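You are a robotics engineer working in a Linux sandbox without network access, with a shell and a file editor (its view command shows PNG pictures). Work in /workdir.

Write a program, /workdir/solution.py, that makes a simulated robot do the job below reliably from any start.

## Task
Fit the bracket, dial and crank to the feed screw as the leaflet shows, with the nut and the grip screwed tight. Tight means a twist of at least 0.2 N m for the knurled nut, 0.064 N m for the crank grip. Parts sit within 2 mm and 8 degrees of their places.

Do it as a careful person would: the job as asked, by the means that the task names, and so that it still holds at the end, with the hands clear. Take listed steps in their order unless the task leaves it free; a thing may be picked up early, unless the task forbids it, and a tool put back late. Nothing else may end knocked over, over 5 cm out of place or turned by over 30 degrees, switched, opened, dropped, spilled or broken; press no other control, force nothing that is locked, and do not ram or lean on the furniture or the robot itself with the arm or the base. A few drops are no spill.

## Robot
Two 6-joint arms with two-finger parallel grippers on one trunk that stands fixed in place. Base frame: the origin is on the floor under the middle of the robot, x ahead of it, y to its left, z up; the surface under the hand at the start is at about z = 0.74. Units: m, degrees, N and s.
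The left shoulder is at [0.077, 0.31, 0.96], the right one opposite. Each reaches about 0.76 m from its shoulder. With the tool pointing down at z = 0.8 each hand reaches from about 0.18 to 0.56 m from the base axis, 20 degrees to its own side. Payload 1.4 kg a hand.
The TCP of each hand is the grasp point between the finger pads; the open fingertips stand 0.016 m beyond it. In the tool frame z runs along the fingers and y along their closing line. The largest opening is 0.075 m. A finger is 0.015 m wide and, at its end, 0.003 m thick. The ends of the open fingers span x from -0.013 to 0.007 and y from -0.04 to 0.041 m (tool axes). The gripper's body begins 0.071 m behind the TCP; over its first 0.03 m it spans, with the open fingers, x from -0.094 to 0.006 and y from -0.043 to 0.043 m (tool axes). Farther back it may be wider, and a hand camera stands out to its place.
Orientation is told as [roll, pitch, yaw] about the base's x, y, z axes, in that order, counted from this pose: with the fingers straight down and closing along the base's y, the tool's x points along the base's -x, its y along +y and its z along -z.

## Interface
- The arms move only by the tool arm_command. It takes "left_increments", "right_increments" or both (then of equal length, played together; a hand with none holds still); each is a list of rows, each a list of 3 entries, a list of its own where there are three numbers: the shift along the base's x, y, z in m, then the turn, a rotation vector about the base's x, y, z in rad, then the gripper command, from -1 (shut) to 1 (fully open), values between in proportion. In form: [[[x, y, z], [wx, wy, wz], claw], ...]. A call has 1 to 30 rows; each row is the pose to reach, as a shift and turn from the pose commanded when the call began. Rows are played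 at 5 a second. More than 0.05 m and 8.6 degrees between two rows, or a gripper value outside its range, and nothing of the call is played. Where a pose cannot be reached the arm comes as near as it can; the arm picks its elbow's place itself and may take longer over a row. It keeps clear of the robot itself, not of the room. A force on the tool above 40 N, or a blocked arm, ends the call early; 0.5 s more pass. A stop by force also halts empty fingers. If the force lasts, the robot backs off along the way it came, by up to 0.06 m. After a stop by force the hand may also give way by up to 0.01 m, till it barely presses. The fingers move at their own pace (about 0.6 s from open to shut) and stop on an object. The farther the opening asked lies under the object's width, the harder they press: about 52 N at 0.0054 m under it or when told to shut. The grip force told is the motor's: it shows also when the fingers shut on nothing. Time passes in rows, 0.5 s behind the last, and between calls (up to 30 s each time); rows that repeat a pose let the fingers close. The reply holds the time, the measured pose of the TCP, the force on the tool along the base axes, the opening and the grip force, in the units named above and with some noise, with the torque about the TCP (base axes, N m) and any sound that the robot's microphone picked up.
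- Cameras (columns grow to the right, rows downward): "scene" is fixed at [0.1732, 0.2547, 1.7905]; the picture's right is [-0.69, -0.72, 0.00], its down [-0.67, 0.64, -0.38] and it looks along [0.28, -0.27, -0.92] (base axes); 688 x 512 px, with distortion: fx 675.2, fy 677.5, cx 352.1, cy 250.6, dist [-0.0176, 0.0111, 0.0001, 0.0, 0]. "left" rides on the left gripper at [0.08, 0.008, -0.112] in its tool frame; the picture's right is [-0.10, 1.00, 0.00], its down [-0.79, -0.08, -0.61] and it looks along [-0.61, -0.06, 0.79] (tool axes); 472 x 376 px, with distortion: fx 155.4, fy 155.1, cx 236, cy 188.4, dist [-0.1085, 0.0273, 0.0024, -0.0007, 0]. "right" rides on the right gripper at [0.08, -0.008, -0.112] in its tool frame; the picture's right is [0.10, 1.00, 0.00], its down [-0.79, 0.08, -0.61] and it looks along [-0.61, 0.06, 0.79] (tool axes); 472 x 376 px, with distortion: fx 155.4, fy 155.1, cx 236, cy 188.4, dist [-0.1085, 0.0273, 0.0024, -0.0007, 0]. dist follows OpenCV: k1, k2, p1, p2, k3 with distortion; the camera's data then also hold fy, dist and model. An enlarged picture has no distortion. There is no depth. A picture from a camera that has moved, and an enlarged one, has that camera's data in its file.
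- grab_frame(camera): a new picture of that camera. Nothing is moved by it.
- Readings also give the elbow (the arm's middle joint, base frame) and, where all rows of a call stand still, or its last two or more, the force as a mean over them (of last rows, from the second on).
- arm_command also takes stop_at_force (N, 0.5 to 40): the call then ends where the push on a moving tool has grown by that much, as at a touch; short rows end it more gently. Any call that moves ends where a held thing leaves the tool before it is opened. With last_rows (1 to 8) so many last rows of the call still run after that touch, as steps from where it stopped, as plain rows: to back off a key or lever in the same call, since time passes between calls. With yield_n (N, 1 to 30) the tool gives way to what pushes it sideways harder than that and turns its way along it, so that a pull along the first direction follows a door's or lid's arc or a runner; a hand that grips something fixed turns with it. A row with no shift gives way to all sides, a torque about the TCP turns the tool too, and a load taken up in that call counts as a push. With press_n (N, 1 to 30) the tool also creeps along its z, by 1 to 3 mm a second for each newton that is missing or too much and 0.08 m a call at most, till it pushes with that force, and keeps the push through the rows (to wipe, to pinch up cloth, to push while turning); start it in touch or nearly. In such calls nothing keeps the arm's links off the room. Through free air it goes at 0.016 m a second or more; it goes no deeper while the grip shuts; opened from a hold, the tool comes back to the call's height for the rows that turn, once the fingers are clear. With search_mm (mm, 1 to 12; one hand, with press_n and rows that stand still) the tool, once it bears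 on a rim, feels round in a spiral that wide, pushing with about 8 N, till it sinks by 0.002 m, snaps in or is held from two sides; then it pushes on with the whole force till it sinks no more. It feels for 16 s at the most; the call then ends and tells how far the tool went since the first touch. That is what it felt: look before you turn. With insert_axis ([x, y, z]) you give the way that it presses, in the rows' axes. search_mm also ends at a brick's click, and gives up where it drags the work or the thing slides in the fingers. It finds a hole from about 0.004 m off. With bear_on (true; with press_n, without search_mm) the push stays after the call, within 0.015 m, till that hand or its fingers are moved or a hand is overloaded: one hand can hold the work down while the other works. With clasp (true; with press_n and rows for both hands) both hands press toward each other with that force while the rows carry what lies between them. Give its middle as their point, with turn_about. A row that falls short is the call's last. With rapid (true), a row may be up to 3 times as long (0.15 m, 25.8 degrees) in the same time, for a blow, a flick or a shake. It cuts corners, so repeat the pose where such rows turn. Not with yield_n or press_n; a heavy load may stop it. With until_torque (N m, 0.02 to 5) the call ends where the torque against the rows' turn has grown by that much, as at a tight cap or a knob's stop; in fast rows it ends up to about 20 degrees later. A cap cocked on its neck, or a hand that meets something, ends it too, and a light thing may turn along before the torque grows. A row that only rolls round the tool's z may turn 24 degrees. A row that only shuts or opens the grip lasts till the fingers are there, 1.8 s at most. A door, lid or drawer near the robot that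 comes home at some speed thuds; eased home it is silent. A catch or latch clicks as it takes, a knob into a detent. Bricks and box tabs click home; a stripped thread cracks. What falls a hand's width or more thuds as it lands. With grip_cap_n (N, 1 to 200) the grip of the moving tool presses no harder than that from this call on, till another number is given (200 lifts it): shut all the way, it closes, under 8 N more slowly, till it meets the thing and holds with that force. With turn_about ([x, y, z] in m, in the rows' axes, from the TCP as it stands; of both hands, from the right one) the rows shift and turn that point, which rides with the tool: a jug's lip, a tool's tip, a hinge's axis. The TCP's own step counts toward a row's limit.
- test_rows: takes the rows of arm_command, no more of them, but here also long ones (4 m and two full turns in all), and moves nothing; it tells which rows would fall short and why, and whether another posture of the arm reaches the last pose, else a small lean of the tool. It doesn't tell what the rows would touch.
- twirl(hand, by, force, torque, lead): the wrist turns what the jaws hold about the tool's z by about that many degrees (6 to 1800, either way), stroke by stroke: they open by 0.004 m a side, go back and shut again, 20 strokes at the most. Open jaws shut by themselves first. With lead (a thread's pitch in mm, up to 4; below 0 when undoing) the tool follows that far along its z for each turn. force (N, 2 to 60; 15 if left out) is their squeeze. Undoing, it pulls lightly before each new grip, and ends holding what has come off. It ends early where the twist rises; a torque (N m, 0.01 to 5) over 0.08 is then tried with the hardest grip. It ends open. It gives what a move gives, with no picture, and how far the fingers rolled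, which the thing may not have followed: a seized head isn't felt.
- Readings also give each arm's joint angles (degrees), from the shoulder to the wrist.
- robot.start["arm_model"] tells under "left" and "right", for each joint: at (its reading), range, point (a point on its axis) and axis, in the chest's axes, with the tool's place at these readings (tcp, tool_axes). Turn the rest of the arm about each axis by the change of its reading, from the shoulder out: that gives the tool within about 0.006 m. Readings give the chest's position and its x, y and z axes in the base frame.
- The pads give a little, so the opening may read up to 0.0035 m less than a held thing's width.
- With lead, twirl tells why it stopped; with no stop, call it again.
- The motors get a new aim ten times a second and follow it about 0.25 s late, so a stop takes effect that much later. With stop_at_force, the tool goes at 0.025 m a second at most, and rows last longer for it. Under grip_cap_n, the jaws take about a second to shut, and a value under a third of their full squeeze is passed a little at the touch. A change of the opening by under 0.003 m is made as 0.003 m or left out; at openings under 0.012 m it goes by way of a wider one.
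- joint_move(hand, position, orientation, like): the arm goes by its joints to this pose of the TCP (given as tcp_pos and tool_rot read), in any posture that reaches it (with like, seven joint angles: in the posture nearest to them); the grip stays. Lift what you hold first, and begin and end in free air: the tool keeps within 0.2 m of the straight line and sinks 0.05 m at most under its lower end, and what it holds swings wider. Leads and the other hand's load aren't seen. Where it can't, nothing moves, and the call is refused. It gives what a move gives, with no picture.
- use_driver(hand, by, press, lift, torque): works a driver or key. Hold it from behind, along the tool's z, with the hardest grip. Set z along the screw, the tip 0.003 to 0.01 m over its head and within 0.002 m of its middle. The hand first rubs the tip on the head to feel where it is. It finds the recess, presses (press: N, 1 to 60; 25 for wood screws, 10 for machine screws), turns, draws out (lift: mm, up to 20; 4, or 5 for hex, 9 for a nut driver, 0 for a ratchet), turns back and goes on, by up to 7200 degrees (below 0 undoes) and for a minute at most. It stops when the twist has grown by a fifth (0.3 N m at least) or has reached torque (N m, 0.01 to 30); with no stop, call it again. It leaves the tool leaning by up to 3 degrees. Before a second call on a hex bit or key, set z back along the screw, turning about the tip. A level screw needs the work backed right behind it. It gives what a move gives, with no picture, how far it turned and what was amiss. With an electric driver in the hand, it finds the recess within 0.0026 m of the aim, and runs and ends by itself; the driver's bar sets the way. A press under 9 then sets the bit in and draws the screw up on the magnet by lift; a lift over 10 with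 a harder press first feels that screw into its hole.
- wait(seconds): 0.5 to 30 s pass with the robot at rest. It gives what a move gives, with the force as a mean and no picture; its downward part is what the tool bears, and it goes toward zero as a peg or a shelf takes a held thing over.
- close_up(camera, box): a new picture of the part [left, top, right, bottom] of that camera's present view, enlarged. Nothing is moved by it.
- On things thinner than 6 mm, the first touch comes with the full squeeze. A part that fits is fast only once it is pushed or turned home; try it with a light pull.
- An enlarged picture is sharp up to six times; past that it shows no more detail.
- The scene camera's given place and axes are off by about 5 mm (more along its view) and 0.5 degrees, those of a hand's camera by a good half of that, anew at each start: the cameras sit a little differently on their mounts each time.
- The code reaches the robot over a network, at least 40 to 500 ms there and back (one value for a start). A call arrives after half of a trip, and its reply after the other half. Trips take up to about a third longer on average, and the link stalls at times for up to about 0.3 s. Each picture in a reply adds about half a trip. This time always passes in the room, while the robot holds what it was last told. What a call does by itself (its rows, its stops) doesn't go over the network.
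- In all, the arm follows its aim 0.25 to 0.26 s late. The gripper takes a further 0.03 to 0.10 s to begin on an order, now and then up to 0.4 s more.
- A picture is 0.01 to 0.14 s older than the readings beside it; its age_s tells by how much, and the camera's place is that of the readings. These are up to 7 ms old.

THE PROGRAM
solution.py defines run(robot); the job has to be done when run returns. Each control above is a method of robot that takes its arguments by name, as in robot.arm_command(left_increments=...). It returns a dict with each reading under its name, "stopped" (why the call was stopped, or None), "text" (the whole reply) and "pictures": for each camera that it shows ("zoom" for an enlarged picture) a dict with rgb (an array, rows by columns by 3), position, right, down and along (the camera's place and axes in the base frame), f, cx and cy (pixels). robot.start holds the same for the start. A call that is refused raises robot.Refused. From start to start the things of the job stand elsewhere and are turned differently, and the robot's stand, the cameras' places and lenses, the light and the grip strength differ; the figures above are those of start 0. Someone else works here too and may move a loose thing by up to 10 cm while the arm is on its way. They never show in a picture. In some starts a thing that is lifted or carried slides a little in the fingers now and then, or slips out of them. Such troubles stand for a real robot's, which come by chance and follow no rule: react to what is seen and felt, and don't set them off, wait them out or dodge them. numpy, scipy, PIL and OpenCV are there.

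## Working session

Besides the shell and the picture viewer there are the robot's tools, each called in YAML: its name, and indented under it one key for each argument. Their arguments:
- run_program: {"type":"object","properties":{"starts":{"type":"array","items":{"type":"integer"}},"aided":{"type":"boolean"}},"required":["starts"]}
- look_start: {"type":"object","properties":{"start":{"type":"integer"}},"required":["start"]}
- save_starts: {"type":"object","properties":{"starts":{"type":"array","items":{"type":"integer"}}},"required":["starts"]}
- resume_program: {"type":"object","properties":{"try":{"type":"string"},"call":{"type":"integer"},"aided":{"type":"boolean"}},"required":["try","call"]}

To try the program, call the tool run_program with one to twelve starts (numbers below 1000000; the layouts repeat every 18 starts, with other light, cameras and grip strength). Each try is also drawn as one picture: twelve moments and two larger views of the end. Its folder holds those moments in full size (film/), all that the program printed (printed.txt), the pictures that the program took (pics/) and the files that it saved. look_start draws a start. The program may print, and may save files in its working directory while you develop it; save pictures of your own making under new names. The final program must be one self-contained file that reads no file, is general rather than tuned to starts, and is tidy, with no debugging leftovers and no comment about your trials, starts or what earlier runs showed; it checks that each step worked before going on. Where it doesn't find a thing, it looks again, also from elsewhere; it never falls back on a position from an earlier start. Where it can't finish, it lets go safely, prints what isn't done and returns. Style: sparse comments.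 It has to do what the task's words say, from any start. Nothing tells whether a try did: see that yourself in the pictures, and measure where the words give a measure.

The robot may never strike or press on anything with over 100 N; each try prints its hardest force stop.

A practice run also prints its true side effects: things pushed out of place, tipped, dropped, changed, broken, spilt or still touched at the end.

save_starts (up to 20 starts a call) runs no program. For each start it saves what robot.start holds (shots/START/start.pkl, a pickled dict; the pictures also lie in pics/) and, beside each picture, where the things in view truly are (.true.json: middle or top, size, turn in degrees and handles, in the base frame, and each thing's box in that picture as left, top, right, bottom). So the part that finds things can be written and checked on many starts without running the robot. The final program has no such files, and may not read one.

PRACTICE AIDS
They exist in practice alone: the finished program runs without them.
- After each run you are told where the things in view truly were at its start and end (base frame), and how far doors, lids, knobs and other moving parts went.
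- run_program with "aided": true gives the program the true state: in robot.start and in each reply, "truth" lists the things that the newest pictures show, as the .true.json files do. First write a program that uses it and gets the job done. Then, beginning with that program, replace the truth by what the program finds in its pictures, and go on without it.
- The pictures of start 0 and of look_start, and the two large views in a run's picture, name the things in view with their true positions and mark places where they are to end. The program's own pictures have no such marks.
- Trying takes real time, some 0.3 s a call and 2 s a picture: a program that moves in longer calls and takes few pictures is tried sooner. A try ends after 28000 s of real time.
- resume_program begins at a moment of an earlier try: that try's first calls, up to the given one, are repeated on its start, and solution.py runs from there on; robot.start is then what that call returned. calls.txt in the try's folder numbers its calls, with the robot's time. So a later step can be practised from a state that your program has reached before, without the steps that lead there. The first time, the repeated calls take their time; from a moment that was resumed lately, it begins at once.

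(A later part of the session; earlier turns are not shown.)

```bash
cd /workdir && ls && wc -l src/*.py && cat build.sh && cat e0.py && ls runs | tail -5
```

```text
base.py
build.sh
c1.out
c2.out
clean.py
dev.py
devnote.py
dims.py
e0.py
e1.py
e10.py
e11.py
e12.py
e13.py
e14.py
e15.py
e16.py
e17.py
e18.py
e19.py
e2.py
e20.py
e21.py
e22.py
e23.py
e24.py
e25.py
e26.py
e27.py
e28.py
e29.py
e3.py
e30.py
e4.py
e40.py
e41.py
e42.py
e5.py
e6.py
e7.py
e8.py
e9.py
ed.py
err.pkl
err1.py
err2.py
final.py
fing.py
fing2.py
hand.pkl
kin.py
lg.py
lib0.py
m.png
mont.py
nf.sh
nuts.pkl
p1.py
p2.py
p3.py
pfit.py
pics
plot.py
raw.py
reach.py
rs.sh
runs
shots
show.sh
show_starts.py
solution.py
src
src_v1
src_v2
src_v3
src_v4
src_v5
src_v6
start0
steer.pkl
steer2.pkl
survey.pkl
t1.py
t10.out
t10.py
t11.py
t12.py
t13.py
t14.py
t15.py
t16.py
t17.py
t18.py
t19.py
t2.py
t20.py
t21.py
t22.py
t23.py
t24.py
t25.py
t26.py
t27.py
t28.py
t29.py
t3.py
t30.py
t31.py
t32.py
t33.py
t34.py
t35.py
t36.py
t4.py
t40.py
t41.py
t42.py
t43.py
t44.py
t45.py
t46.py
t47.py
t48.py
t5.py
t50.py
t51.py
t52.py
t53.py
t54.py
t55.py
t56.py
t57.py
t58.py
t59.py
t6.py
t60.py
t61.py
t62.py
t63.py
t7.py
t8.py
t9.py
   450 src/a_geom.py
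    80 src/b_kin.py
   184 src/c_parts.py
   224 src/d_arm.py
   132 src/e_scan.py
   389 src/f_bench.py
   229 src/g_plan.py
   571 src/h_work.py
   126 src/i_job.py
  2385 total
cat src/[a-z]_*.py devnote.py > lib0.py
[ -n "$1" ] && cat lib0.py $1 > solution.py
true

058_start111
059_start111
060_start111
061_start111
062_start111
```

```bash
cd /workdir && nproc && free -g | head -2 && for d in runs/04[4-9]* runs/05[0-6]*; do echo $d $(stat -c %y $d/calls.txt | cut -c12-19) $(wc -l < $d/calls.txt) $(ls -tr --time-style=+%H:%M:%S -l $d | sed -n 2p | awk '{print $6,$7}'); done
```

```text
2
               total        used        free      shared  buff/cache   available
Mem:               3           0           3           0           0           3
runs/044_start109 00:00:00 1760 00:00:00 film.png
runs/044_start113 00:00:00 1176 00:00:00 film.png
runs/044_start117 00:00:00 974 00:00:00 film.png
runs/044_start118 00:00:00 1206 00:00:00 film.png
runs/045_start113 00:00:00 531 00:00:00 film.png
runs/045_start118 00:00:00 531 00:00:00 film.png
runs/046_start113 00:00:00 531 00:00:00 film.png
runs/046_start118 00:00:00 531 00:00:00 film.png
runs/047_start113 00:00:00 531 00:00:00 film.png
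runs/047_start118 00:00:00 531 00:00:00 film.png
runs/048_start109 00:00:00 466 00:00:00 film.png
runs/049_start100 00:00:00 12 00:00:00 film.png
runs/049_start106 00:00:00 1071 00:00:00 film.png
runs/049_start109 00:00:00 978 00:00:00 film.png
runs/049_start113 00:00:00 1148 00:00:00 film.png
runs/052_start100 00:00:00 42 00:00:00 film.png
runs/052_start208 00:00:00 72 00:00:00 film.png
runs/052_start219 00:00:00 61 00:00:00 film.png
runs/052_start227 00:00:00 38 00:00:00 film.png
runs/052_start237 00:00:00 56 00:00:00 film.png
runs/052_start3 00:00:00 62 00:00:00 film.png
runs/053_start100 00:00:00 1036 00:00:00 film.png
runs/053_start109 00:00:00 12 00:00:00 film.png
runs/053_start111 00:00:00 972 00:00:00 film.png
runs/053_start125 00:00:00 898 00:00:00 film.png
runs/054_start100 00:00:00 578 00:00:00 film.png
runs/055_start109 00:00:00 659 00:00:00 film.png
runs/056_start111 00:00:00 849 00:00:00 film.png
```

```bash
cd /workdir && cat src/h_work.py
```

```text
class Handler(Planner):
    """Picks parts up, measures them in the hand and sets them down."""

    def glide(self, arm, goal, step=0.005, within=1.2 * MM, clear=False):
        """Goes to a pose nearly above or below, trimming the lag on the way. False if it is held up.

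        clear: the way is known to be free."""
        level = raised(goal, max(0, arm.pose[2, 3] - goal[2, 3]))
        off = gap(level, arm.pose)
        if norm(off[:2]) > 0.008 or norm(off[3:]) > 0.07:
            arm.follow([level], 0.01, 0.05)
        aim = arm.readings([goal])[0]
        drop = aim[2, 3] - arm.read[2, 3]
        count = int(abs(drop) / step) + 1
        for k in range(1, count + (7 if clear else 4)):
            want = raised(aim, -drop * max(1 - k / count, 0))
            move = gap(want, arm.read)
            if k > count and norm(move[:3] * [1, 1, 0.4 if clear else 0.8]) < within:
                break
            if norm(move[:3]) > 0.03 or norm(move[3:]) > 0.12:
                return False
            for again in range(4):
                if arm.steer(want, 0 if again or k > count else drop / count):
                    return False
                note("  glide", arm.pose[2, 3] - BOARD_TOP, gap(want, arm.read), gap(arm.command, arm.read)[:3], arm.force / 1e3, round(np.degrees(arm.q[2])))
                off = gap(arm.read, want)
                if clear or (drop > 0 or off[2] < 0.003) and (again or not arm.load or norm(off[:2]) < 1.3 * MM):
                    break
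                if again == 3 or again and gap(arm.read, arm.command)[2] > 0.006:
                    return False
        return arm.read[2, 3] - aim[2, 3] < 0.0025

    def in_sight(self, arm, tool, part, pose):
        """The share of a part at that pose that no other thing hides from a hand's camera."""
        arm.lens.T = tool @ arm.mount
        return arm.lens.clear(apply(pose, part.kind.shape.edges[::3, 0]), self.screens(part, pose)).mean()

    def find_held(self, arm, part, views, loose, pivots, others):
        """Updates how a part sits between the fingers; it may have slid or pivoted there."""
        pose, (across, axis, along) = arm.pose @ arm.held, arm.pose[:3, :3].T

        def attempt(turns, slides):
            guesses = [nudge(pose, np.r_[across * a + along * b, axis * turn], apply(arm.pose, PAD))
                       for turn in turns for a in slides for b in slides]
            return locate(views, part.kind.shape, guesses, 0.006, spread(loose, loose, 0.2, 0.2), others, axis * pivots)

        T, support = attempt([0], [0])
        for enough, turns, slides in [(0.68, np.arange(-4, 5) * 0.035, [0]), (0.58, np.arange(-4, 5) * 0.15, np.arange(-2, 3) * 0.009)]:
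            if support < enough and pivots > 0.03:
                wider = attempt(turns, slides)
                if wider[1] > support + 0.05:
                    T, support = wider
        note("held", support, gap(T, pose), "at", apply(inv(self.base), T[:3, 3]), tilt_of(T), views=views, bodies=[(part.kind.shape, T), *others])
        if support > 0.48:
            part.pose, arm.held = T, inv(arm.pose) @ T
        return support > 0.48

    def in_hand(self, arm, part, pivots=0.05):
        part.pose = arm.pose @ arm.held
        view = self.dress(arm.zoom(part.corners(0.008)), arm)
        seen = self.find_held(arm, part, [view], 2, pivots, self.screens(part, part.pose))
        if seen and part.kind is NUT and 45 < tilt_of(part.pose) < 135 and (pose := read_boss(view, part.pose)) is not part.pose:
            part.pose, arm.held = pose, inv(arm.pose) @ pose
            raise Trouble("the nut lies the other way round")
        return seen

    def overlook(self, arm, tool, part, carried=False):
        """The lowest pose above a grasp from which the hand's camera has the part in sight."""
        poses = [arm.above(tool, rise) for rise in (0.035, 0.06, 0.08)]
        shown = [self.in_sight(arm, T, part, T @ arm.held if carried else part.pose) for T in poses]
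        return poses[np.argmax(np.minimum(shown, 0.85))]

    def approach(self, arm, part, G):
        """Brings the open fingers round a part."""
        kind, threaded = part.kind, self.threaded(part)
        arm.jaws(gape(kind) * MM)
        self.travel(arm, arm.above(part.pose @ G, 0.035) if threaded else self.overlook(arm, part.pose @ G, part))
        self.look(arm)
        if not threaded:
            view = self.dress(arm.zoom(part.corners(0.015)), arm)
            pose, support = self.measure(view, part, 0.012, tilt=nearest_rest(kind, part.pose))
            if support < (0.45 if norm(gap(pose, part.pose)[:3]) < 0.003 else 0.55):
                part.doubted += (part.middle,) * (part.tries > 1)
                raise Lost(f"the {kind.name} isn't where it was")
            if not kind.period:
                pose = pose @ frame(R=rot_z(yaw_of(inv(pose) @ part.pose)))
            moved, part.pose = gap(pose, part.pose), pose
            note("moved", moved)
            if norm(moved[:3]) > 0.015 or norm(moved[3:]) > 0.25:
                raise Trouble(f"the {kind.name} lies otherwise than it seemed")
        if gap(arm.pose, part.pose @ G)[2] > 0.045:
            arm.follow([raised(part.pose @ G, 0.025)], 0.01, 0.05)
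        for again in (False, True):
            free = self.glide(arm, part.pose @ G, 0.008)
            arm.held = inv(arm.pose) @ part.pose
            hidden = not threaded and self.in_sight(arm, arm.pose, part, part.pose) < 0.5
            seen = hidden or self.in_hand(arm, part, 0.02) or threaded
            off = gap(arm.pose, part.pose @ G)[:3]
            if not seen or again and not free and off[2] > 0.004:
                raise Lost(f"the fingers didn't get round the {kind.name}")
            if norm(off * [1, 1, 2]) < 2.5 * MM:
                break

    def close_on(self, arm, part):
        arm.jaws(0, grip_cap_n=25)
        note("width", arm.width * 1e3, self.robot.last[arm.side + "_grasp_force"])
        if not any(-5 < arm.width / MM - width < 3 for width in (part.kind.width, part.kind.flange) if width):
            raise Lost(f"the fingers didn't close on the {part.kind.name}")
        arm.load, arm.held = part, inv(arm.pose) @ part.pose

    def take(self, arm, part, G):
        self.approach(arm, part, G)
        self.close_on(arm, part)
        part.home = part.pose
        if not self.threaded(part):
            arm.follow([raised(arm.pose, 0.02), self.overlook(arm, arm.pose, part, True)], 0.01)
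            if not self.in_hand(arm, part):
                raise Trouble(f"the {part.kind.name} sits oddly in the fingers")
        note("grasp miss", gap(arm.held, inv(G)))

    def let_go(self, arm):
        kind, arm.load = arm.load.kind if arm.load else None, None
        arm.jaws(max(gape(kind) * MM if kind else 0, min(arm.width + 0.014 * (arm.claw < -0.9), 0.075)))

    def release(self, arm, rise):
        self.let_go(arm)
        arm.follow([arm.above(arm.pose, rise)], 0.02)

    def set_down(self, arm, target):
        part = arm.load
        for shift in np.array([(0, 0), (-1.5, 0), (1.5, 0), (0, 1.5), (0, -1.5)]) * MM:
            self.travel(arm, raised(target, 0.02) @ inv(arm.held))
            self.look(arm)
            self.in_hand(arm, part)
            self.glide(arm, nudge(target, np.r_[shift, 0.5 * MM, 0, 0, 0]) @ inv(arm.held), within=1.5 * MM)
            note("set down", gap(part.pose, target))
            if gap(part.pose, target)[2] < 0.005:
                break
        self.let_go(arm)
        arm.follow([raised(arm.pose, 0.02), self.overlook(arm, arm.pose, part)], 0.02)
        view = self.dress(arm.zoom(part.corners(0.02)), arm)
        part.pose, support = self.measure(view, part, 0.012, tilt=nearest_rest(part.kind, target))
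        truth(self, TRUE[part.kind])
        if support < 0.55:
            raise Lost(f"the {part.kind.name} didn't stay where it was set down")

    def lift_off(self, arm):
        """Raises a held part that is on or over its place till it is free."""
        part = arm.load
        if norm(gap(part.pose, self.seat(part))[:2]) < 0.02:
            free = raised(arm.pose, max(0.005, BOARD_TOP + entry(part) + 0.008 - part.pose[2, 3]))
            self.glide(arm, free, clear=True, within=0.004)
            arm.follow([arm.above(free, 0.012)], 0.01)

    def put_aside(self, arm):
        """Frees a hand that holds a part."""
        part, G = arm.load, inv(arm.held)
        if self.threaded(part, 0.004 if part.kind in THREADS else 0.008):
            part.lost = True
            return self.release(arm, 0.2 - part.seat)
        self.lift_off(arm)
        if part.kind is GRIP and tilt_of(part.home) < 10 and self.pick_ease(arm, part, [part.home @ G])[0] > -2:
            return self.set_down(arm, part.home)
        for tilt, spot in product([*stable_tilts(part.kind), None], self.free_spots(part)[:40]):
            for _, target in self.puts(arm, part, G, spot, [tilt]):
                return self.set_down(arm, target)
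        self.set_down(arm, part.home)

    def hand_over(self, giver):
        """Turns a held part over by passing it to the other hand, which sets it down."""
        part = giver.load
        plan = self.plan_handover(giver)
        taker = plan.arm
        note("HANDOVER", plan.merit, plan.target[:3, 3], tilt_of(plan.target), "pitch", tilt_of(plan.grasp @ frame(R=TOOL_DOWN)))

        def tool(back):
            return part.pose @ plan.grasp @ frame([0, 0, -back])

        self.park(taker)
        taker.jaws(gape(part.kind) * MM)
        self.travel(giver, plan.target @ inv(giver.held))
        self.look(giver)
        self.in_hand(giver, part)
        self.travel(taker, tool(0.04), polite=True)
        self.look(taker)
        try:
            for back in (0.02, 0, 0):
                view = self.dress(taker.zoom(part.corners(0.012)), taker)
                pose, support = locate([view], part.kind.shape, [part.pose], 0.01, spread(3, 3, 1.5, 1.5))
                note("offered", support, gap(pose, part.pose), view=view, bodies=[(part.kind.shape, pose)])
                if support < 0.5:
                    raise Trouble(f"the {part.kind.name} can't be made out in the other hand")
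                part.pose = pose
                if norm(gap(tool(back), taker.pose)[:3]) > 0.008 and taker.follow([tool(back)], 0.008, 0.05):
                    raise Trouble(f"the {taker.side} hand can't get at the {part.kind.name}")
                taker.trim(tool(back))
            self.close_on(taker, part)
            self.let_go(giver)
        finally:
            empty = taker if giver.load else giver
            self.let_go(empty)
            empty.follow([empty.pose @ frame([0, 0, -0.045])], 0.01)
        if not self.in_hand(taker, part):
            raise Trouble(f"the {part.kind.name} sits oddly in the fingers")
        self.put_aside(taker)


class Arc:
    """The way of a hand round a part on its thread, with the turns at which a stroke pauses."""

    def __init__(self, arm, grasp, base, yaws, door, foot):
        self.arm, self.grasp, self.axes = arm, grasp, base[:3, :3]
        self.yaw = self.door = door     # the turn at which the hand can come and go
        self.stops = np.linspace(yaws[0], yaws[-1], int((yaws[0] - yaws[-1]) / 40) + 2)
        self.feet = np.tile(foot, (len(self.stops), 1))     # where the hand finds the part from each
        self.idle = np.zeros(len(self.stops))               # the twist that the joints' friction shows there

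    def foot(self, yaw):
        return np.array([np.interp(-yaw, -self.stops, c) for c in self.feet.T])

    def tool(self, yaw):
        return frame(self.foot(yaw), self.axes @ rot_z(yaw)) @ self.grasp

    def turn(self, yaw, lift=0.0, sink=0.0):
        shares = np.linspace(0, 1, int(abs(yaw - self.yaw) / 6) + 2)
        poses = [raised(self.tool(self.yaw + s * (yaw - self.yaw)), lift * min(1, 2 - 2 * s) - s * sink) for s in shares]
        self.yaw, self.feet = yaw, self.feet - UP * sink
        return self.arm.swing(poses, hold=1)

    def twist(self):
        """The torque on the hand about the part's axis."""
        return self.arm.moment[2] + np.cross(self.arm.pose[:3, 3] - self.foot(self.yaw), self.arm.force)[2]


class Fitter(Handler):
    """Sets parts on the screw, with the free hand's camera watching from the side."""

    def watch(self, arm, tools, point):
        """Brings the free hand's camera to where it sees the point across the working hand's line of sight."""
        helper, ahead = self.other(arm), heading_of(tools[0])
        poses = [helper.pose]
        for heading, far, high, pitch, squint in product(range(-110, 111, 20), (0.22, 0.27, 0.33), (0.03, 0.09),
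                                                         (30, 50), (-35, 0, 35)):
            if heading * helper.sign < 35 and abs(wrap(heading - ahead, 180)) > 35:
                R = hand_axes(heading + squint, pitch)
                poses.append(frame(point + rot_z(heading) @ [-far, 0, high] - R @ helper.mount[:3, 3], R))
        rays = point - (poses @ helper.mount)[:, :3, 3]
        across = np.abs(np.cross(unit(rays), rot_z(ahead)[:, 0])[:, 2])
        merit = (across - 1.5 * np.linalg.norm(rays, axis=1) + 0.1 * np.minimum(helper.room(poses) - 5, 0)
                 + 20 * np.minimum(self.clearance(poses, hand_balls(75), np.r_[self.obstacles(), SPINDLE]) - 0.04, 0)
                 + 20 * np.minimum(self.apart(helper.balls(poses), arm.balls(tools)) - 0.065, 0))
        merit[0] += 0.15
        points = point + np.array(list(product((-1, 0, 1), (-1, 0, 1), (-2, -1, 0, 1)))) * 0.022
        best = -np.inf, None
        for i in np.argsort(-merit)[:40]:
            helper.lens.T = poses[i] @ helper.mount
            best = max(best, (merit[i] + helper.lens.clear(points, [(hand(75), poses[i])]).mean(), i))
        note("watch", best[1], best[0], across[best[1]], norm(rays[best[1]]))
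        if helper.opening < 70:
            helper.jaws(0.075)
        if best[1]:
            self.travel(helper, poses[best[1]], polite=True)
            self.look(helper)

    def register(self, view, shape, pose, others, reach, loose):
        """Sets a camera's place right by a thing whose place is known."""
        T, support = locate([view], shape, [pose], reach, loose, others, least=0.02)
        note("  sight", support, gap(T, pose)[:3])
        if support > 0.35:
            view.T = pose @ inv(T) @ view.T

    def sights(self, arms, part, points):
        """Enlarged pictures, each with its camera's place set right by the stack and then by what the part goes on."""
        stack = [p for p in self.parts if p.fitted and p is not part and p.kind not in (CRANK, WASHER, GRIP)]
        whole = Group([(SCREW, np.eye(4)), *((p.kind.shape, inv(self.base) @ p.pose) for p in stack)])
        rest = [(BOARD, self.base), *(p.body for p in self.parts if p.pose is not None and p not in stack)]
        if part.kind in THREADS:
            points = np.r_[points, apply(self.base, [(x, y, 0.138) for x in (-0.02, 0.02) for y in (-0.02, 0.02)])]
< truncated lines 281-297 >
...hat it goes on, from both hands. Returns by how much it was off."""
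        part = arm.load
        part.pose = arm.pose @ arm.held
        before, mouth = gap(part.pose, self.seat(part)), np.r_[self.seat(part)[:2, 3], BOARD_TOP + entry(part)]
        points = np.r_[part.corners(0.006), [mouth, np.r_[mouth[:2], min(mouth[2], part.pose[2, 3]) - 0.025]]]
        views = self.sights([arm, self.other(arm)], part, points)
        stack = [(SCREW, self.base), *(p.body for p in self.parts if p.fitted)]
        seen = self.find_held(arm, part, views, 3, pivots, stack)
        truth(self, TRUE[part.kind])
        if not seen and not self.threaded(part):
            raise Trouble(f"the {part.kind.name} can't be made out over its place")
        return norm((gap(part.pose, self.seat(part)) - before)[:3])

    def find_standing(self, part, views, fall=0.0):
        """Measures a part that stands on the screw and may have fallen by up to `fall`. False if it isn't seen."""
        kind, others = part.kind, self.landmarks() + self.bodies(part)

        def attempt(guesses, reach, shift, z, tilt):
            return locate(views, kind.shape, guesses, reach, spread(shift, z, tilt, 4 if kind.period else 0), others)

        pose, support = attempt([raised(part.pose, -d) @ frame(R=rot_z(turn)) for d in np.linspace(0, fall, int(fall / 0.004) + 1)
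                                 for turn in (range(-9, 10, 2) if kind.period else [0])], 0.004, 0.7, 3, 2)
        if support < 0.75:
            seated = attempt([self.seat(part, yaw_of(inv(self.base) @ pose))], 0, 0.7, 0.7, 2)
            cocked = attempt([nudge(pose, np.r_[0, 0, 0, rot_z(way)[:, 0] * lean])
                              for way in range(0, 360, 45) for lean in (0.07, 0.14)], 0.004, 2, 3, 3)
            note("  first, seated, cocked", support, seated[1], cocked[1])
            pose, support = max((pose, support), seated, (cocked[0], cocked[1] - 0.08), key=lambda f: f[1])
        note("inspect", kind.name, support, gap(pose, self.seat(part)), views=views, bodies=[(kind.shape, pose)])
        truth(self, TRUE[kind])
        if support > 0.52:
            part.pose = pose
        return support > 0.52

    def inspect(self, part, arms, fall=0.0):
        views = self.sights(arms, part, np.r_[part.corners(0.008), part.corners(0.008) - UP * fall])
        return self.find_standing(part, views, fall)

    def release_height(self, arm, yaw):
        """How low the held part's foot can go before it or the fingertips meet something."""
        part = arm.load
        if part.kind in THREADS:
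            return entry(part) - 5.5 * MM
        if part.kind is CRANK and abs(wrap(yaw + 90)) > 10:
            return 0.1645
        x, y, z = apply(inv(arm.held), FINGER_CORNER)
        aside = np.hypot(np.hypot(x, y) / MM, part.kind.width / 2)
        under = [p.seat + top * MM for p in self.parts if p.fitted for _, r, top in p.kind.bulk if r > aside - 3]
        return max(part.seat, max(under, default=0) + MM - z) + 0.5 * MM

    def check_hold(self, arm, yaw):
        part = arm.load
        if self.place_ease(arm, part, [self.seat(part, yaw) @ inv(arm.held)])[0] < -3:
            raise Trouble(f"the {part.kind.name} has shifted too far in the fingers")

    def lower(self, arm, yaw):
        """Takes the held part down to where it can be let go, backing off and measuring anew where it catches."""
        part, top = arm.load, entry(arm.load) + 0.006
        narrows = 0.158 if part.kind in (DIAL, FIBRE) else 0.171    # just over where the bore becomes a close fit

        def go(height, shift=(0, 0), **options):
            pose = nudge(self.seat(part, yaw), np.r_[shift, height - part.seat, 0, 0, 0])
            return self.glide(arm, pose @ inv(arm.held), **options)

        # A touch from above drives the soft hand forward, so the aim is a little short.
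        shifts = np.array([(-0.6, 0), (-0.6, 0), (-1.4, 0), (0.3, 0), (-0.6, 0.8), (-0.6, -0.8)]) * MM
        for tries, shift in enumerate(shifts @ rot_z(heading_of(arm.pose))[:2, :2].T):
            start = min(top, part.pose[2, 3] - BOARD_TOP + 0.011 * (tries > 0))
            for _ in range(3):
                self.check_hold(arm, yaw)
                go(start, shift, within=MM, clear=start > entry(part) + 0.004)
                if self.gauge(arm, 0.05 if start > entry(part) else 0.02) < 1.5 * MM:
                    break
            low = self.release_height(arm, yaw)
            for height in [narrows, low] if low + 0.004 < narrows < start - 0.004 else [low]:
                go(height, shift, within=1.5 * MM)
                self.gauge(arm, 0)
                aside = norm(gap(part.pose, self.seat(part))[:2])
                foot = part.pose[2, 3] - BOARD_TOP
                slack = 0.02 if foot < 0.146 else 0.003     # on the plain shaft it slides the last bit by itself
                if foot > height + slack or height == low and aside > 0.002:
                    note("BLOCKED", foot, height, aside * 1e3)
                    break
                if height > low and aside > 0.0013:
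                    go(height, shift)
            else:
                return
        raise Trouble(f"the {part.kind.name} won't go down")

    def bring(self, arm, target):
        """Takes the held part to its place and as far down as the fingers can go. Returns its turn there."""
        part, yaw = arm.load, yaw_of(inv(self.base) @ target)
        threaded = self.threaded(part)
        height = part.pose[2, 3] - BOARD_TOP + MM if threaded else entry(part) + 0.02

        def tool(z, turn=yaw):
            return raised(self.seat(part, turn), z - part.seat) @ inv(arm.held)

        self.check_hold(arm, yaw)
        if threaded:
            now = yaw_of(inv(self.base) @ part.pose)
            yaw = now + wrap(yaw - now) if part.kind.period else now
            path = [tool(height, turn) for turn in np.linspace(now, yaw, 8)]
        else:
            self.travel(arm, tool(height))
            self.look(arm)
            path = [tool(height)]
        self.watch(arm, [*path[::-1], tool((height + part.seat) / 2, yaw), tool(part.seat, yaw)],
                   raised(self.seat(part), entry(part) - part.seat)[:3, 3])
        if threaded:
            arm.follow(path, 0.01, 0.06)
        self.gauge(arm, 0.05)
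        self.lower(arm, yaw)
        return yaw

    def try_thread(self, arm):
        """Whether the held grip meets a thread in the crank; from the crank's wrong face it sinks right in."""
        grip, crank = arm.load, self.crank
        yaws = self.sweep(arm, grip, inv(arm.held))
        if len(yaws) < 8:
            raise Trouble("the grip can't be turned in this hold")
        yaw = self.bring(arm, self.seat(grip, yaws[-3]))
        self.glide(arm, raised(self.seat(grip, yaw), -0.004) @ inv(arm.held), 0.003)
        self.gauge(arm, 0)
        x, y, z = apply(inv(crank.pose), grip.pose[:3, 3])
        note("PROBE", np.array([x - THROW, y, z]), arm.force / 1e3)
        arm.swing([raised(self.seat(grip, yaw + s * (yaws[0] - yaw)), (4 + 4 * s) * MM) @ inv(arm.held)
                   for s in np.linspace(0, 1, 20)], hold=1)
        truth(self, "grip")
        self.lift_off(arm)
        truth(self, "crank arm")
        if np.hypot(x - THROW, y) > 0.003 or z > 0.009:
            raise Trouble("the grip didn't go into the crank")
        return z > grip.seat - crank.seat + 0.002

    def slide_on(self, arm, target):
        part, yaw = arm.load, self.bring(arm, target)
        if part.kind in THREADS:
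            self.start_thread(arm, yaw)
        self.release(arm, 0.2 - (part.pose[2, 3] - BOARD_TOP) if part.kind is not GRIP else 0.035)
        self.check_seat(part, [arm] if part.kind in THREADS else self.arms)

    def check_seat(self, part, arms):
        seat = self.seat(part, yaw_of(inv(self.base) @ part.pose))
        part.pose = raised(seat, part.pose[2, 3] - seat[2, 3])
        if not self.inspect(part, arms, 0 if part.kind in THREADS else max(0, part.pose[2, 3] - seat[2, 3])):
            raise Lost(f"the {part.kind.name} isn't seen on the screw")
        yaw, off = yaw_of(inv(self.base) @ part.pose), gap(part.pose, seat)
        askew = part.kind.period and abs(wrap(yaw + 90, part.kind.period)) > 8
        cocked = tilt_of(part.pose) > (7 if part.kind in (CRANK, WASHER) else 4)
        if part.kind not in THREADS and max(norm(off[:2]), abs(off[2])) < 0.002 and not askew and not cocked:
            part.pose, part.fitted = self.seat(part, yaw), True

    def start_thread(self, arm, yaw):
        """Gives the held part a first bit of a turn, so that it stands when let go."""
        part, G = arm.load, inv(arm.held)
        self.park(self.other(arm))
        yaws = self.sweep(arm, part, G)
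        turn = float(np.clip(wrap(yaw - yaws[-1] - 90) + 90, 5, 70)) if len(yaws) else 5
        height = self.release_height(arm, yaw) - part.seat
        poses = [raised(self.seat(part, yaw - t), height - THREADS[part.kind].lead * t / 180) @ G for t in np.linspace(0, turn, 12)]
        arm.swing(poses, hold=1)
        note("start thread", turn, "M", arm.moment, arm.force / 1e3)
        self.let_go(arm)
        arm.swing([raised(T, 0.002) for T in poses[::-1]], hold=1)
        truth(self, TRUE[part.kind])

    def sight_foot(self, arc, part, yaw):
        """By how much the part stands off where the arc has it."""
        arm, foot = arc.arm, arc.foot(yaw)
        arm.held = inv(arm.pose) @ frame(foot, self.base[:3, :3])
        return part.pose[:3, 3] - foot if self.in_hand(arm, part, 0) else np.zeros(3)

    def feel_out(self, part):
        """Takes the open fingers round a part once, noting where it shows and what the bare turn takes."""
        arm, G, yaws = self.plan_strokes(part)
        note("strokes", arm.side, tilt_of(G @ frame(R=TOOL_DOWN)), yaws[0], yaws[-1])
        self.park(self.other(arm))
        height = part.pose[2, 3] - BOARD_TOP - part.seat
        room = arm.room([raised(self.seat(part, yaw) @ G, height + 0.035) for yaw in yaws])
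        door = yaws[np.argmax(np.minimum(room, 6) - 0.01 * np.arange(len(yaws)))]
        part.pose = raised(self.seat(part, door), height)
        self.approach(arm, part, G)
        arc = Arc(arm, G, self.base, yaws, door, part.pose[:3, 3])
        arm.jaws((gape(part.kind) + 6) * MM)
        for i, yaw in enumerate(arc.stops):
            arc.turn(yaw)
            arc.idle[i] = arc.twist()
            arc.feet[i:] += self.sight_foot(arc, part, yaw)
            note(" dry", yaw, arc.idle[i], apply(inv(self.base), arc.feet[i]))
        return arc

    def stroke(self, arc, part):
        """Grips the part and turns it till the arc ends or it resists. Returns the last twist, and the stops passed."""
        arm, kind, thread = arc.arm, part.kind, THREADS[part.kind]
        arc.turn(arc.stops[0], lift=0.003)
        arc.feet += 0.6 * np.clip(self.sight_foot(arc, part, arc.yaw), -0.003, 0.003)
        arm.trim(arc.tool(arc.yaw))
        arm.jaws(0, grip_cap_n=thread.squeeze)
        if abs(arm.width / MM - kind.width) > 4:
            raise Trouble(f"the fingers missed the {kind.name}")
        for i, yaw in enumerate(arc.stops[1:], 1):
            sink = thread.lead * (arc.yaw - yaw) / 360
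            stopped = arc.turn(yaw, sink=sink)
            twist = arc.twist() - arc.idle[i]
            note("  piece", i, "twist", twist, "w", arm.width * 1e3, gap(arc.tool(yaw), arm.pose), arm.force / 1e3, stopped)
            if stopped or twist > 0.05 + 0.4 * thread.tight:
                arc.feet += UP * sink
                break
        arm.jaws((gape(kind) + 6) * MM)
        return twist, i

    def screw_down(self, part):
        """Turns a part home stroke by stroke, till it resists again and again with the twist asked."""
        kind, thread = part.kind, THREADS[part.kind]
        arc = self.feel_out(part)
        twists = []
        for _ in range(int(0.014 / thread.lead * 360 / np.ptp(arc.stops))):
            twist, passed = self.stroke(arc, part)
            truth(self, TRUE[kind])
            twists = [*twists, twist] if passed == 1 else []
            if len(twists) >= 4:
                break
        arc.turn(arc.door, lift=0.003)
        part.pose = raised(self.seat(part), arc.feet[:, 2].mean() - BOARD_TOP - part.seat)
        seen = self.inspect(part, [arc.arm])
        self.release(arc.arm, 0.035)
        note("twists", twists)
        if not seen or part.pose[2, 3] - BOARD_TOP - part.seat > 0.0018 or max(twists, default=0) < thread.tight:
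            raise Trouble(f"the {kind.name} isn't tight yet")
        part.pose, part.fitted = self.seat(part), True

    def find_handle(self, arm):
        """Measures the turn of the crank with its grip on. False if it isn't seen."""
        crank, grip = self.crank, self.parts[-1]
        whole = Group([(CRANK.shape, np.eye(4)), (GRIP.shape, frame([THROW, 0, grip.seat - crank.seat]))])
        views = self.sights([arm], crank, np.r_[crank.corners(0.006), grip.corners(0.006)])
        others = self.landmarks() + [p.body for p in self.parts if p not in (crank, grip)]
        pose, support = max((locate(views, whole, [self.seat(crank, yaw)], 0, spread(0.4, 0.4, 0.3, 3), others)
                             for yaw in range(-99, -83, 3)), key=lambda f: f[1])
        note("handle", support, gap(pose, self.seat(crank)), views=views, bodies=[(whole, pose)])
        if support > 0.5:
            crank.pose = self.seat(crank, yaw_of(inv(self.base) @ pose))
        return support > 0.5

    def centre_crank(self):
        """Tightening drags the crank through its play on the square; this pushes it back by its grip."""
        crank, grip = self.crank, self.parts[-1]
        forward = self.base[:3, 0]

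        def miss():
            return np.radians(-90 - yaw_of(inv(self.base) @ crank.pose)) * THROW

        if miss() < 1.2 * MM:
            return
        arm, G, yaws = self.plan_strokes(grip)
        room = np.minimum(*(arm.room([nudge(self.seat(grip, yaw) @ G, np.r_[shift, 0, 0, 0]) for yaw in yaws])
                            for shift in (UP * 0.035, forward * 0.035)))
        yaw = yaws[np.argmax(np.minimum(room, 5) + 3 * np.abs(np.sin(np.radians(yaws))))]
        grip.pose = self.seat(grip, yaw)
        self.approach(arm, grip, G)
        for excess in np.minimum(np.arange(0.016, 0.052, 0.004), 0.032):
            seen = self.find_handle(arm)
            note("centre", excess, miss() * 1e3)
            truth(self, "grip")
            if not seen or miss() < 1.2 * MM:
                break
            grip.pose = self.seat(grip, yaw)
            arm.trim(grip.pose @ G)
            arm.jaws(0, grip_cap_n=THREADS[GRIP].squeeze)
            start, way = arm.command, miss()
            shifts = np.r_[np.linspace(0, way + excess, 10), np.linspace(way + excess, way, 4)]
            arm.play([nudge(start, np.r_[forward * shift, 0, 0, 0]) for shift in shifts], hold=1)
            arm.jaws((gape(GRIP) + 6) * MM)
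        self.release(arm, 0.035)
```

```bash
cd /workdir && sed -n 278,300p src/h_work.py && cat src/i_job.py && cat devnote.py
```

```text
        rest = [(BOARD, self.base), *(p.body for p in self.parts if p.pose is not None and p not in stack)]
        if part.kind in THREADS:
            points = np.r_[points, apply(self.base, [(x, y, 0.138) for x in (-0.02, 0.02) for y in (-0.02, 0.02)])]
        for a in arms:
            if np.abs(a.q - a.fixes[-1][0]).max() > 0.35:
                self.look(a)
        views = [self.dress(a.zoom(points), a) for a in arms]
        for v in views:
            self.register(v, whole, self.base, rest, 0.004, spread(1.5, 1.5, 0.01, 0.01))
        shape, pose = SCREW, self.base
        if part.kind is GRIP:
            self.find_standing(self.crank, views)
            shape, pose = self.crank.body
        for v in views:
            others = [b for b in self.landmarks() + self.bodies() if b[0] is not shape]
            self.register(v, shape, pose, others, 0.001, spread(0.5, 0.2, 0.01, 0.01))
        return views

    def gauge(self, arm, pivots):
        """Measures the held part against what it goes on, from both hands. Returns by how much it was off."""
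        part = arm.load
        part.pose = arm.pose @ arm.held
        before, mouth = gap(part.pose, self.seat(part)), np.r_[self.seat(part)[:2, 3], BOARD_TOP + entry(part)]


class Job(Fitter):
    def __init__(self, robot):
        super().__init__(robot)
        self.crank_face = "up"      # both faces look alike, so it is "unknown" after a fall, and may prove "down"

    def prepare(self):
        self.find_board()
        for arm in self.arms:
            self.calibrate(arm)
        self.survey(self.parts)

    def advance(self, part):
        """One step with a part: onto the screw, down its thread, right way up, or to a handier place."""
        trial = part.kind is GRIP and self.crank_face == "unknown"
        if part.kind in THREADS and self.threaded(part) and not trial:
            return self.screw_down(part)
        plan = self.choose(part)
        note("PLAN", part.kind.name, "ferry" if plan.ferry else "", plan.arm.side, plan.merit, "pitch", tilt_of(plan.grasp @ frame(R=TOOL_DOWN)), heading_of(part.pose @ plan.grasp))
        arm = plan.arm
        self.take(arm, part, plan.grasp)
        if part is self.crank and self.crank_face == "down":
            self.lift_off(arm)
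            arm.held, self.crank_face = arm.held @ overturned(CRANK), "unknown"
            self.hand_over(arm)
        elif plan.target is None:
            self.hand_over(arm)
        elif plan.ferry:
            self.set_down(arm, plan.target)
        elif trial:
            self.crank_face = "up" if self.try_thread(arm) else "down"
            self.crank.fitted, self.crank.lost = False, True
            self.put_aside(arm)
        else:
            self.slide_on(arm, plan.target)

    def free_hands(self):
        for arm in self.arms:
            if arm.load:
                self.put_aside(arm)
            elif arm.claw < -0.9 or self.clearance([arm.pose], hand_balls(arm.opening), np.r_[self.obstacles(), SPINDLE])[0] < 0.015:
                self.release(arm, 0.04)

    def search(self, part):
        """Finds a part anew: on the screw if it was last near there, else round where it was."""
        near, seat = self.base[:3, 3] if part.pose is None else part.pose[:3, 3], self.seat(part)
        if part.pose is not None and norm((near - seat[:3, 3])[:2]) < 0.02 and near[2] > seat[2, 3] - 0.01:
            part.pose = raised(self.seat(part, yaw_of(part.pose)), min(near[2] - BOARD_TOP, entry(part) - 0.005) - part.seat)
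            try:
                return self.check_seat(part, self.arms)
            except Lost:
                pass
        part.pose, part.lost = None, True
        self.survey([part], near)
        if part.pose is None and part.doubted:
            part.doubted, part.tries = (), part.tries + 5
            self.survey([part], near)
        if part.pose is None:
            raise Lost(f"the {part.kind.name} wasn't found")
        if part is self.crank and part.home is not None and norm(gap(part.pose, part.home) * [1, 1, 3, 0, 0, 0.04]) > 0.016:
            self.crank_face = "unknown"

    def due(self):
        """The part to work on: the next in the leaflet's order, or the grip to try a fallen crank with."""
        if self.crank.fitted and self.crank_face == "unknown":
            return self.parts[-1]
        return next((p for p in self.parts if not p.fitted), None)

    def assemble(self):
        trouble = None
        while part := self.due():
            part.tries += 1
            if part.tries > 16:
                raise trouble or Trouble(f"the {part.kind.name} doesn't sit in its place")
            try:
                checkpoint(self, f"p{self.parts.index(part)}_{part.tries}")
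                if trouble:
                    self.free_hands()
                if part.lost or part.pose is None:
                    self.search(part)
                    part.lost, trouble = False, None
                if part is self.crank and self.crank_face == "down":
                    part.fitted = False
                if not part.fitted:
                    self.advance(part)
                trouble = None
            except (Trouble, self.robot.Refused) as e:
                note("TROUBLE", type(e).__name__, e)
                truth(self, TRUE[part.kind])
                if isinstance(e, Lost) and part.pose is None:
                    raise
                part.lost = part.lost or isinstance(e, Lost) or trouble is not None
                trouble = e
                raise_in_dev(self)

    def finish(self):
        for again in (False, True):
            try:
                return self.centre_crank()
            except (Trouble, self.robot.Refused) as trouble:
                note("TROUBLE", trouble)
                if again:
                    raise Trouble(f"the crank isn't straight on its square, as {trouble}")
                self.free_hands()

    def withdraw(self):
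        if self.base is not None:
            self.free_hands()
            for arm in self.arms:
                self.park(arm)


def run(robot):
    job = Job(Counted(robot))
    try:
        job.prepare()
        job.assemble()
        job.finish()
    except (Trouble, robot.Refused) as trouble:
        print(f"Stopped: {trouble}. Not fitted:", ", ".join(p.kind.name for p in job.parts if not p.fitted) or "none")
        note("GAVE UP", trouble)
    try:
        job.withdraw()
    except (Trouble, robot.Refused) as trouble:
        print(f"The hands aren't quite clear: {trouble}")


import pickle, os, time
_count = [0]
def _fmt(a):
    if isinstance(a, (float, np.floating)): return f"{a:.3f}" if abs(a) < 10 else f"{a:.1f}"
    if isinstance(a, np.ndarray) and a.shape == (6,): return "[" + " ".join(f"{x:.1f}" for x in np.r_[a[:3] * 1e3, np.degrees(a[3:])]) + "]"
    if isinstance(a, np.ndarray) and a.ndim == 1: return "[" + " ".join(f"{x * 1e3:.1f}" for x in a) + "]"
    if isinstance(a, (list, tuple)): return "(" + " ".join(map(_fmt, a)) + ")"
    return str(a)
_log = open("notes.txt", "w") if "runs" in os.getcwd() else None
def note(*args, view=None, bodies=(), views=None):
    tags = []
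    for v in (views or ([view] if view is not None else [])):
        _count[0] += 1
        im = cv2.resize(v.rgb, None, fx=1.5, fy=1.5, interpolation=cv2.INTER_CUBIC)
        for s, T in bodies:
            for x, y in v.project(v.contour(s, T, bodies)[0]) * 1.5 - .5:
                cv2.circle(im, (int(round(x * 16)), int(round(y * 16))), 11, (0, 255, 0), -1, cv2.LINE_AA, 4)
        if _log:
            os.makedirs("dbg", exist_ok=True)
            cv2.imwrite(f"dbg/{_count[0]:03d}.jpg", im[::-1, ::-1, ::-1])
        tags.append(f"#{_count[0]}")
    print(f"{time.process_time():.0f}s", *map(_fmt, args), *tags, file=_log, flush=True)


_rec = open("log.pkl", "wb") if _log else None
def record(*row):
    if _rec:
        pickle.dump(row, _rec); _rec.flush()
_locate, _play = locate, Arm.play
def locate(views, shape, guesses, reach, spread, others=(), hinge=None, least=0.3):
    out = _locate(views, shape, guesses, reach, spread, others, hinge, least)
    if _rec:
        import sys
        names = {id(k.shape): k.name for k in KINDS} | {id(BOARD): "BOARD", id(SCREW): "SCREW"} | {id(hand(o)): o for o in range(0, 80)}
        nm = lambda bs: [(names.get(id(s)), T) for s, T in bs]
        for v in views:
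            if not hasattr(v, "uid"):
                v.uid = _uid[0] = _uid[0] + 1
                record("view", v.uid, cv2.imencode(".jpg", v.rgb, [1, 97, cv2.IMWRITE_JPEG_SAMPLING_FACTOR, cv2.IMWRITE_JPEG_SAMPLING_FACTOR_444])[1], v.f, v.c, v.dist, v.read)
        record("locate", _count[0], [sys._getframe(i).f_code.co_name for i in (1, 2, 3)], [(v.uid, v.T, nm(v.covers)) for v in views], names.get(id(shape)), list(guesses), reach, spread, nm(others), hinge, least, out)
    return out
_uid = [0]
def _logged_play(self, reads, hold=0, first=None, **options):
    import sys
    before = self.command, self.read, getattr(self.robot, "t", 0)
    try:
        return _play(self, reads, hold, first, **options)
    finally:
        record("play", _count[0], sys._getframe(1).f_code.co_name, self.side, before, list(reads), hold, first, self.command, self.read, getattr(self.robot, "t", 0), self.force, self.moment, self.width, self.load and self.load.kind.name)
Arm.play = _logged_play
Chain.__getstate__ = lambda self: {k: v for k, v in self.__dict__.items() if k != "table"}


class Counted:
    def __init__(self, robot, n=0):
        self._r, self.n, self.start, self.Refused, self.truth, self.t = robot, n, robot.start, robot.Refused, {}, 0
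    def __getattr__(self, name):
        f = getattr(self._r, name)
        def call(**kw):
            self.n += 1
            r = f(**kw)
            self.last = r
            self.t = r.get("time", self.t)
            if r.get("truth"):
                self.truth = r["truth"]
            if r.get("stopped"): note("STOPPED", self.n, r["stopped"])
            for k, v in r.items():
                if "out of reach" in k: note("SHORT", self.n, k[:5], v)
            for line in r.get("text", "").splitlines():
                if not (line.startswith(("left_", "right_", "time", "chest", "truth", "picture")) or "joints allow" in line or "out of reach" in line or line.startswith(("stopped", "taken", "stops so far")) or "of its own" in line): note("TEXT", self.n, line[:200])
            return r
        return call
def _names():
    return {id(v): k for k, v in globals().items() if isinstance(v, (type, Kind, Shape)) and not k.startswith("_") and getattr(v, "__module__", __name__) == __name__}
def checkpoint(job, name):
    names = _names()
    class P(pickle.Pickler):
        def persistent_id(self, o):
            return "robot" if o is job.robot else names.get(id(o))
    with open(f"state_{name}.pkl", "wb") as f:
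        pickle.dump(job.robot.n, f); P(f).dump(job)
    note("CHECKPOINT", name, "call", job.robot.n, "t", job.robot.t)
def restore(robot, path):
    class U(pickle.Unpickler):
        def persistent_load(self, k):
            return rb if k == "robot" else globals()[k]
    with open(path, "rb") as f:
        n = pickle.load(f); rb = Counted(robot, n) if robot else None
        return U(f).load()
def truth(job, word):
    th = job.robot.truth
    th = th.get("things", []) if isinstance(th, dict) else th
    scr = [t for t in th if t["name"] == "feed screw board"]
    o = np.array([scr[0]["centre"][0] + .035, scr[0]["centre"][1], .755]) if scr else np.zeros(3)
    extra = []
    for t in th:
        if word == "grip" and t["name"] in ("feed screw", "screw bracket", "crank arm", "knurled nut"): extra.append(f"{t['name'][-5:]} {t['yaw']}")
        if word in t["name"] and "board" not in t["name"] and not (word == "race" and abs(t["centre"][0] - o[0] + .115) < .001 and t["centre"][2] < .767):
            note("   TRUE", t["name"], np.array(t["centre"]) - o, "foot/top", np.array(t["foot_top_z"]) - .755, "tilt", t["tilt"], "yaw", t["yaw"])
    if extra: note("   YAWS", *extra)
TRUE = {RACE: "race", BRACKET: "bracket", HUB: "hub", DIAL: "graduated", FIBRE: "fibre", CRANK: "crank arm", WASHER: "black", NUT: "nut", GRIP: "grip"}
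_troubles, MAXT = [0], [9]
def raise_in_dev(job):
    _troubles[0] += 1
    if _troubles[0] > MAXT[0]: raise SystemExit("too many troubles")


def sabotage(job, drops):
    """Dev only: drops = [(kind, caller, share)]; opens the fingers at that share of the next such move."""
    import sys
    real = job.robot._r.arm_command
    class R:
        def __getattr__(s, k): return getattr(inner, k)
        def arm_command(s, **kw):
            names = [sys._getframe(i).f_code.co_name for i in range(1, 7) if sys._getframe(i).f_back]
            for a in job.arms:
                rows = kw.get(a.side + "_increments")
                if rows and a.load and drops and drops[0][0] is a.load.kind and drops[0][1] in names and "follow" in names and len(rows) > 4:
                    k = int(drops.pop(0)[2] * (len(rows) - 1))
                    wide = min(1, 2 * (a.width + 0.008) / 0.075 - 1)
                    rows = rows[:k] + [[*r[:2], wide] for r in (rows[k:k + 2] + [rows[min(k + 1, len(rows) - 1)]] * 3)[:4]]
                    rows = (rows + [[*rows[-1][:2], -1]] * 2)[-30:]
                    note("SABOTAGE", a.load.kind.name, k, apply(inv(job.base), a.load.pose[:3, 3]) + np.array(rows[-1][0]))
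                    r = real(**{a.side + "_increments": rows})
                    r["stopped"] = "sabotage"
                    return r
            return real(**kw)
    inner = job.robot._r
    job.robot._r = R()


def upset(job, part, tilt=180):
    """Dev only: leaves a part on its head or side, by way of the other hand."""
    global stable_tilts
    plan = job.picks(part, part.pose, (45,))[0]
    job.take(plan.arm, part, plan.grasp)
    keep, grasps = stable_tilts, job.grasps
    stable_tilts = lambda kind: [tilt]
    job.grasps = lambda kind, pose, pitch, anyhow=False: grasps(kind, pose @ overturned(kind) if pose is job.base else pose, pitch, anyhow)
    try:
        job.hand_over(plan.arm) if tilt == 180 else job.put_aside(plan.arm)
    finally:
        stable_tilts = keep; del job.grasps
    note("UPSET", part.kind.name); truth(job, TRUE[part.kind])
    part.lost = True
```

```bash
cd /workdir && cp -r src src_v7 && sh build.sh e0.py && python -c "import solution"
```

```text
(no output)
```

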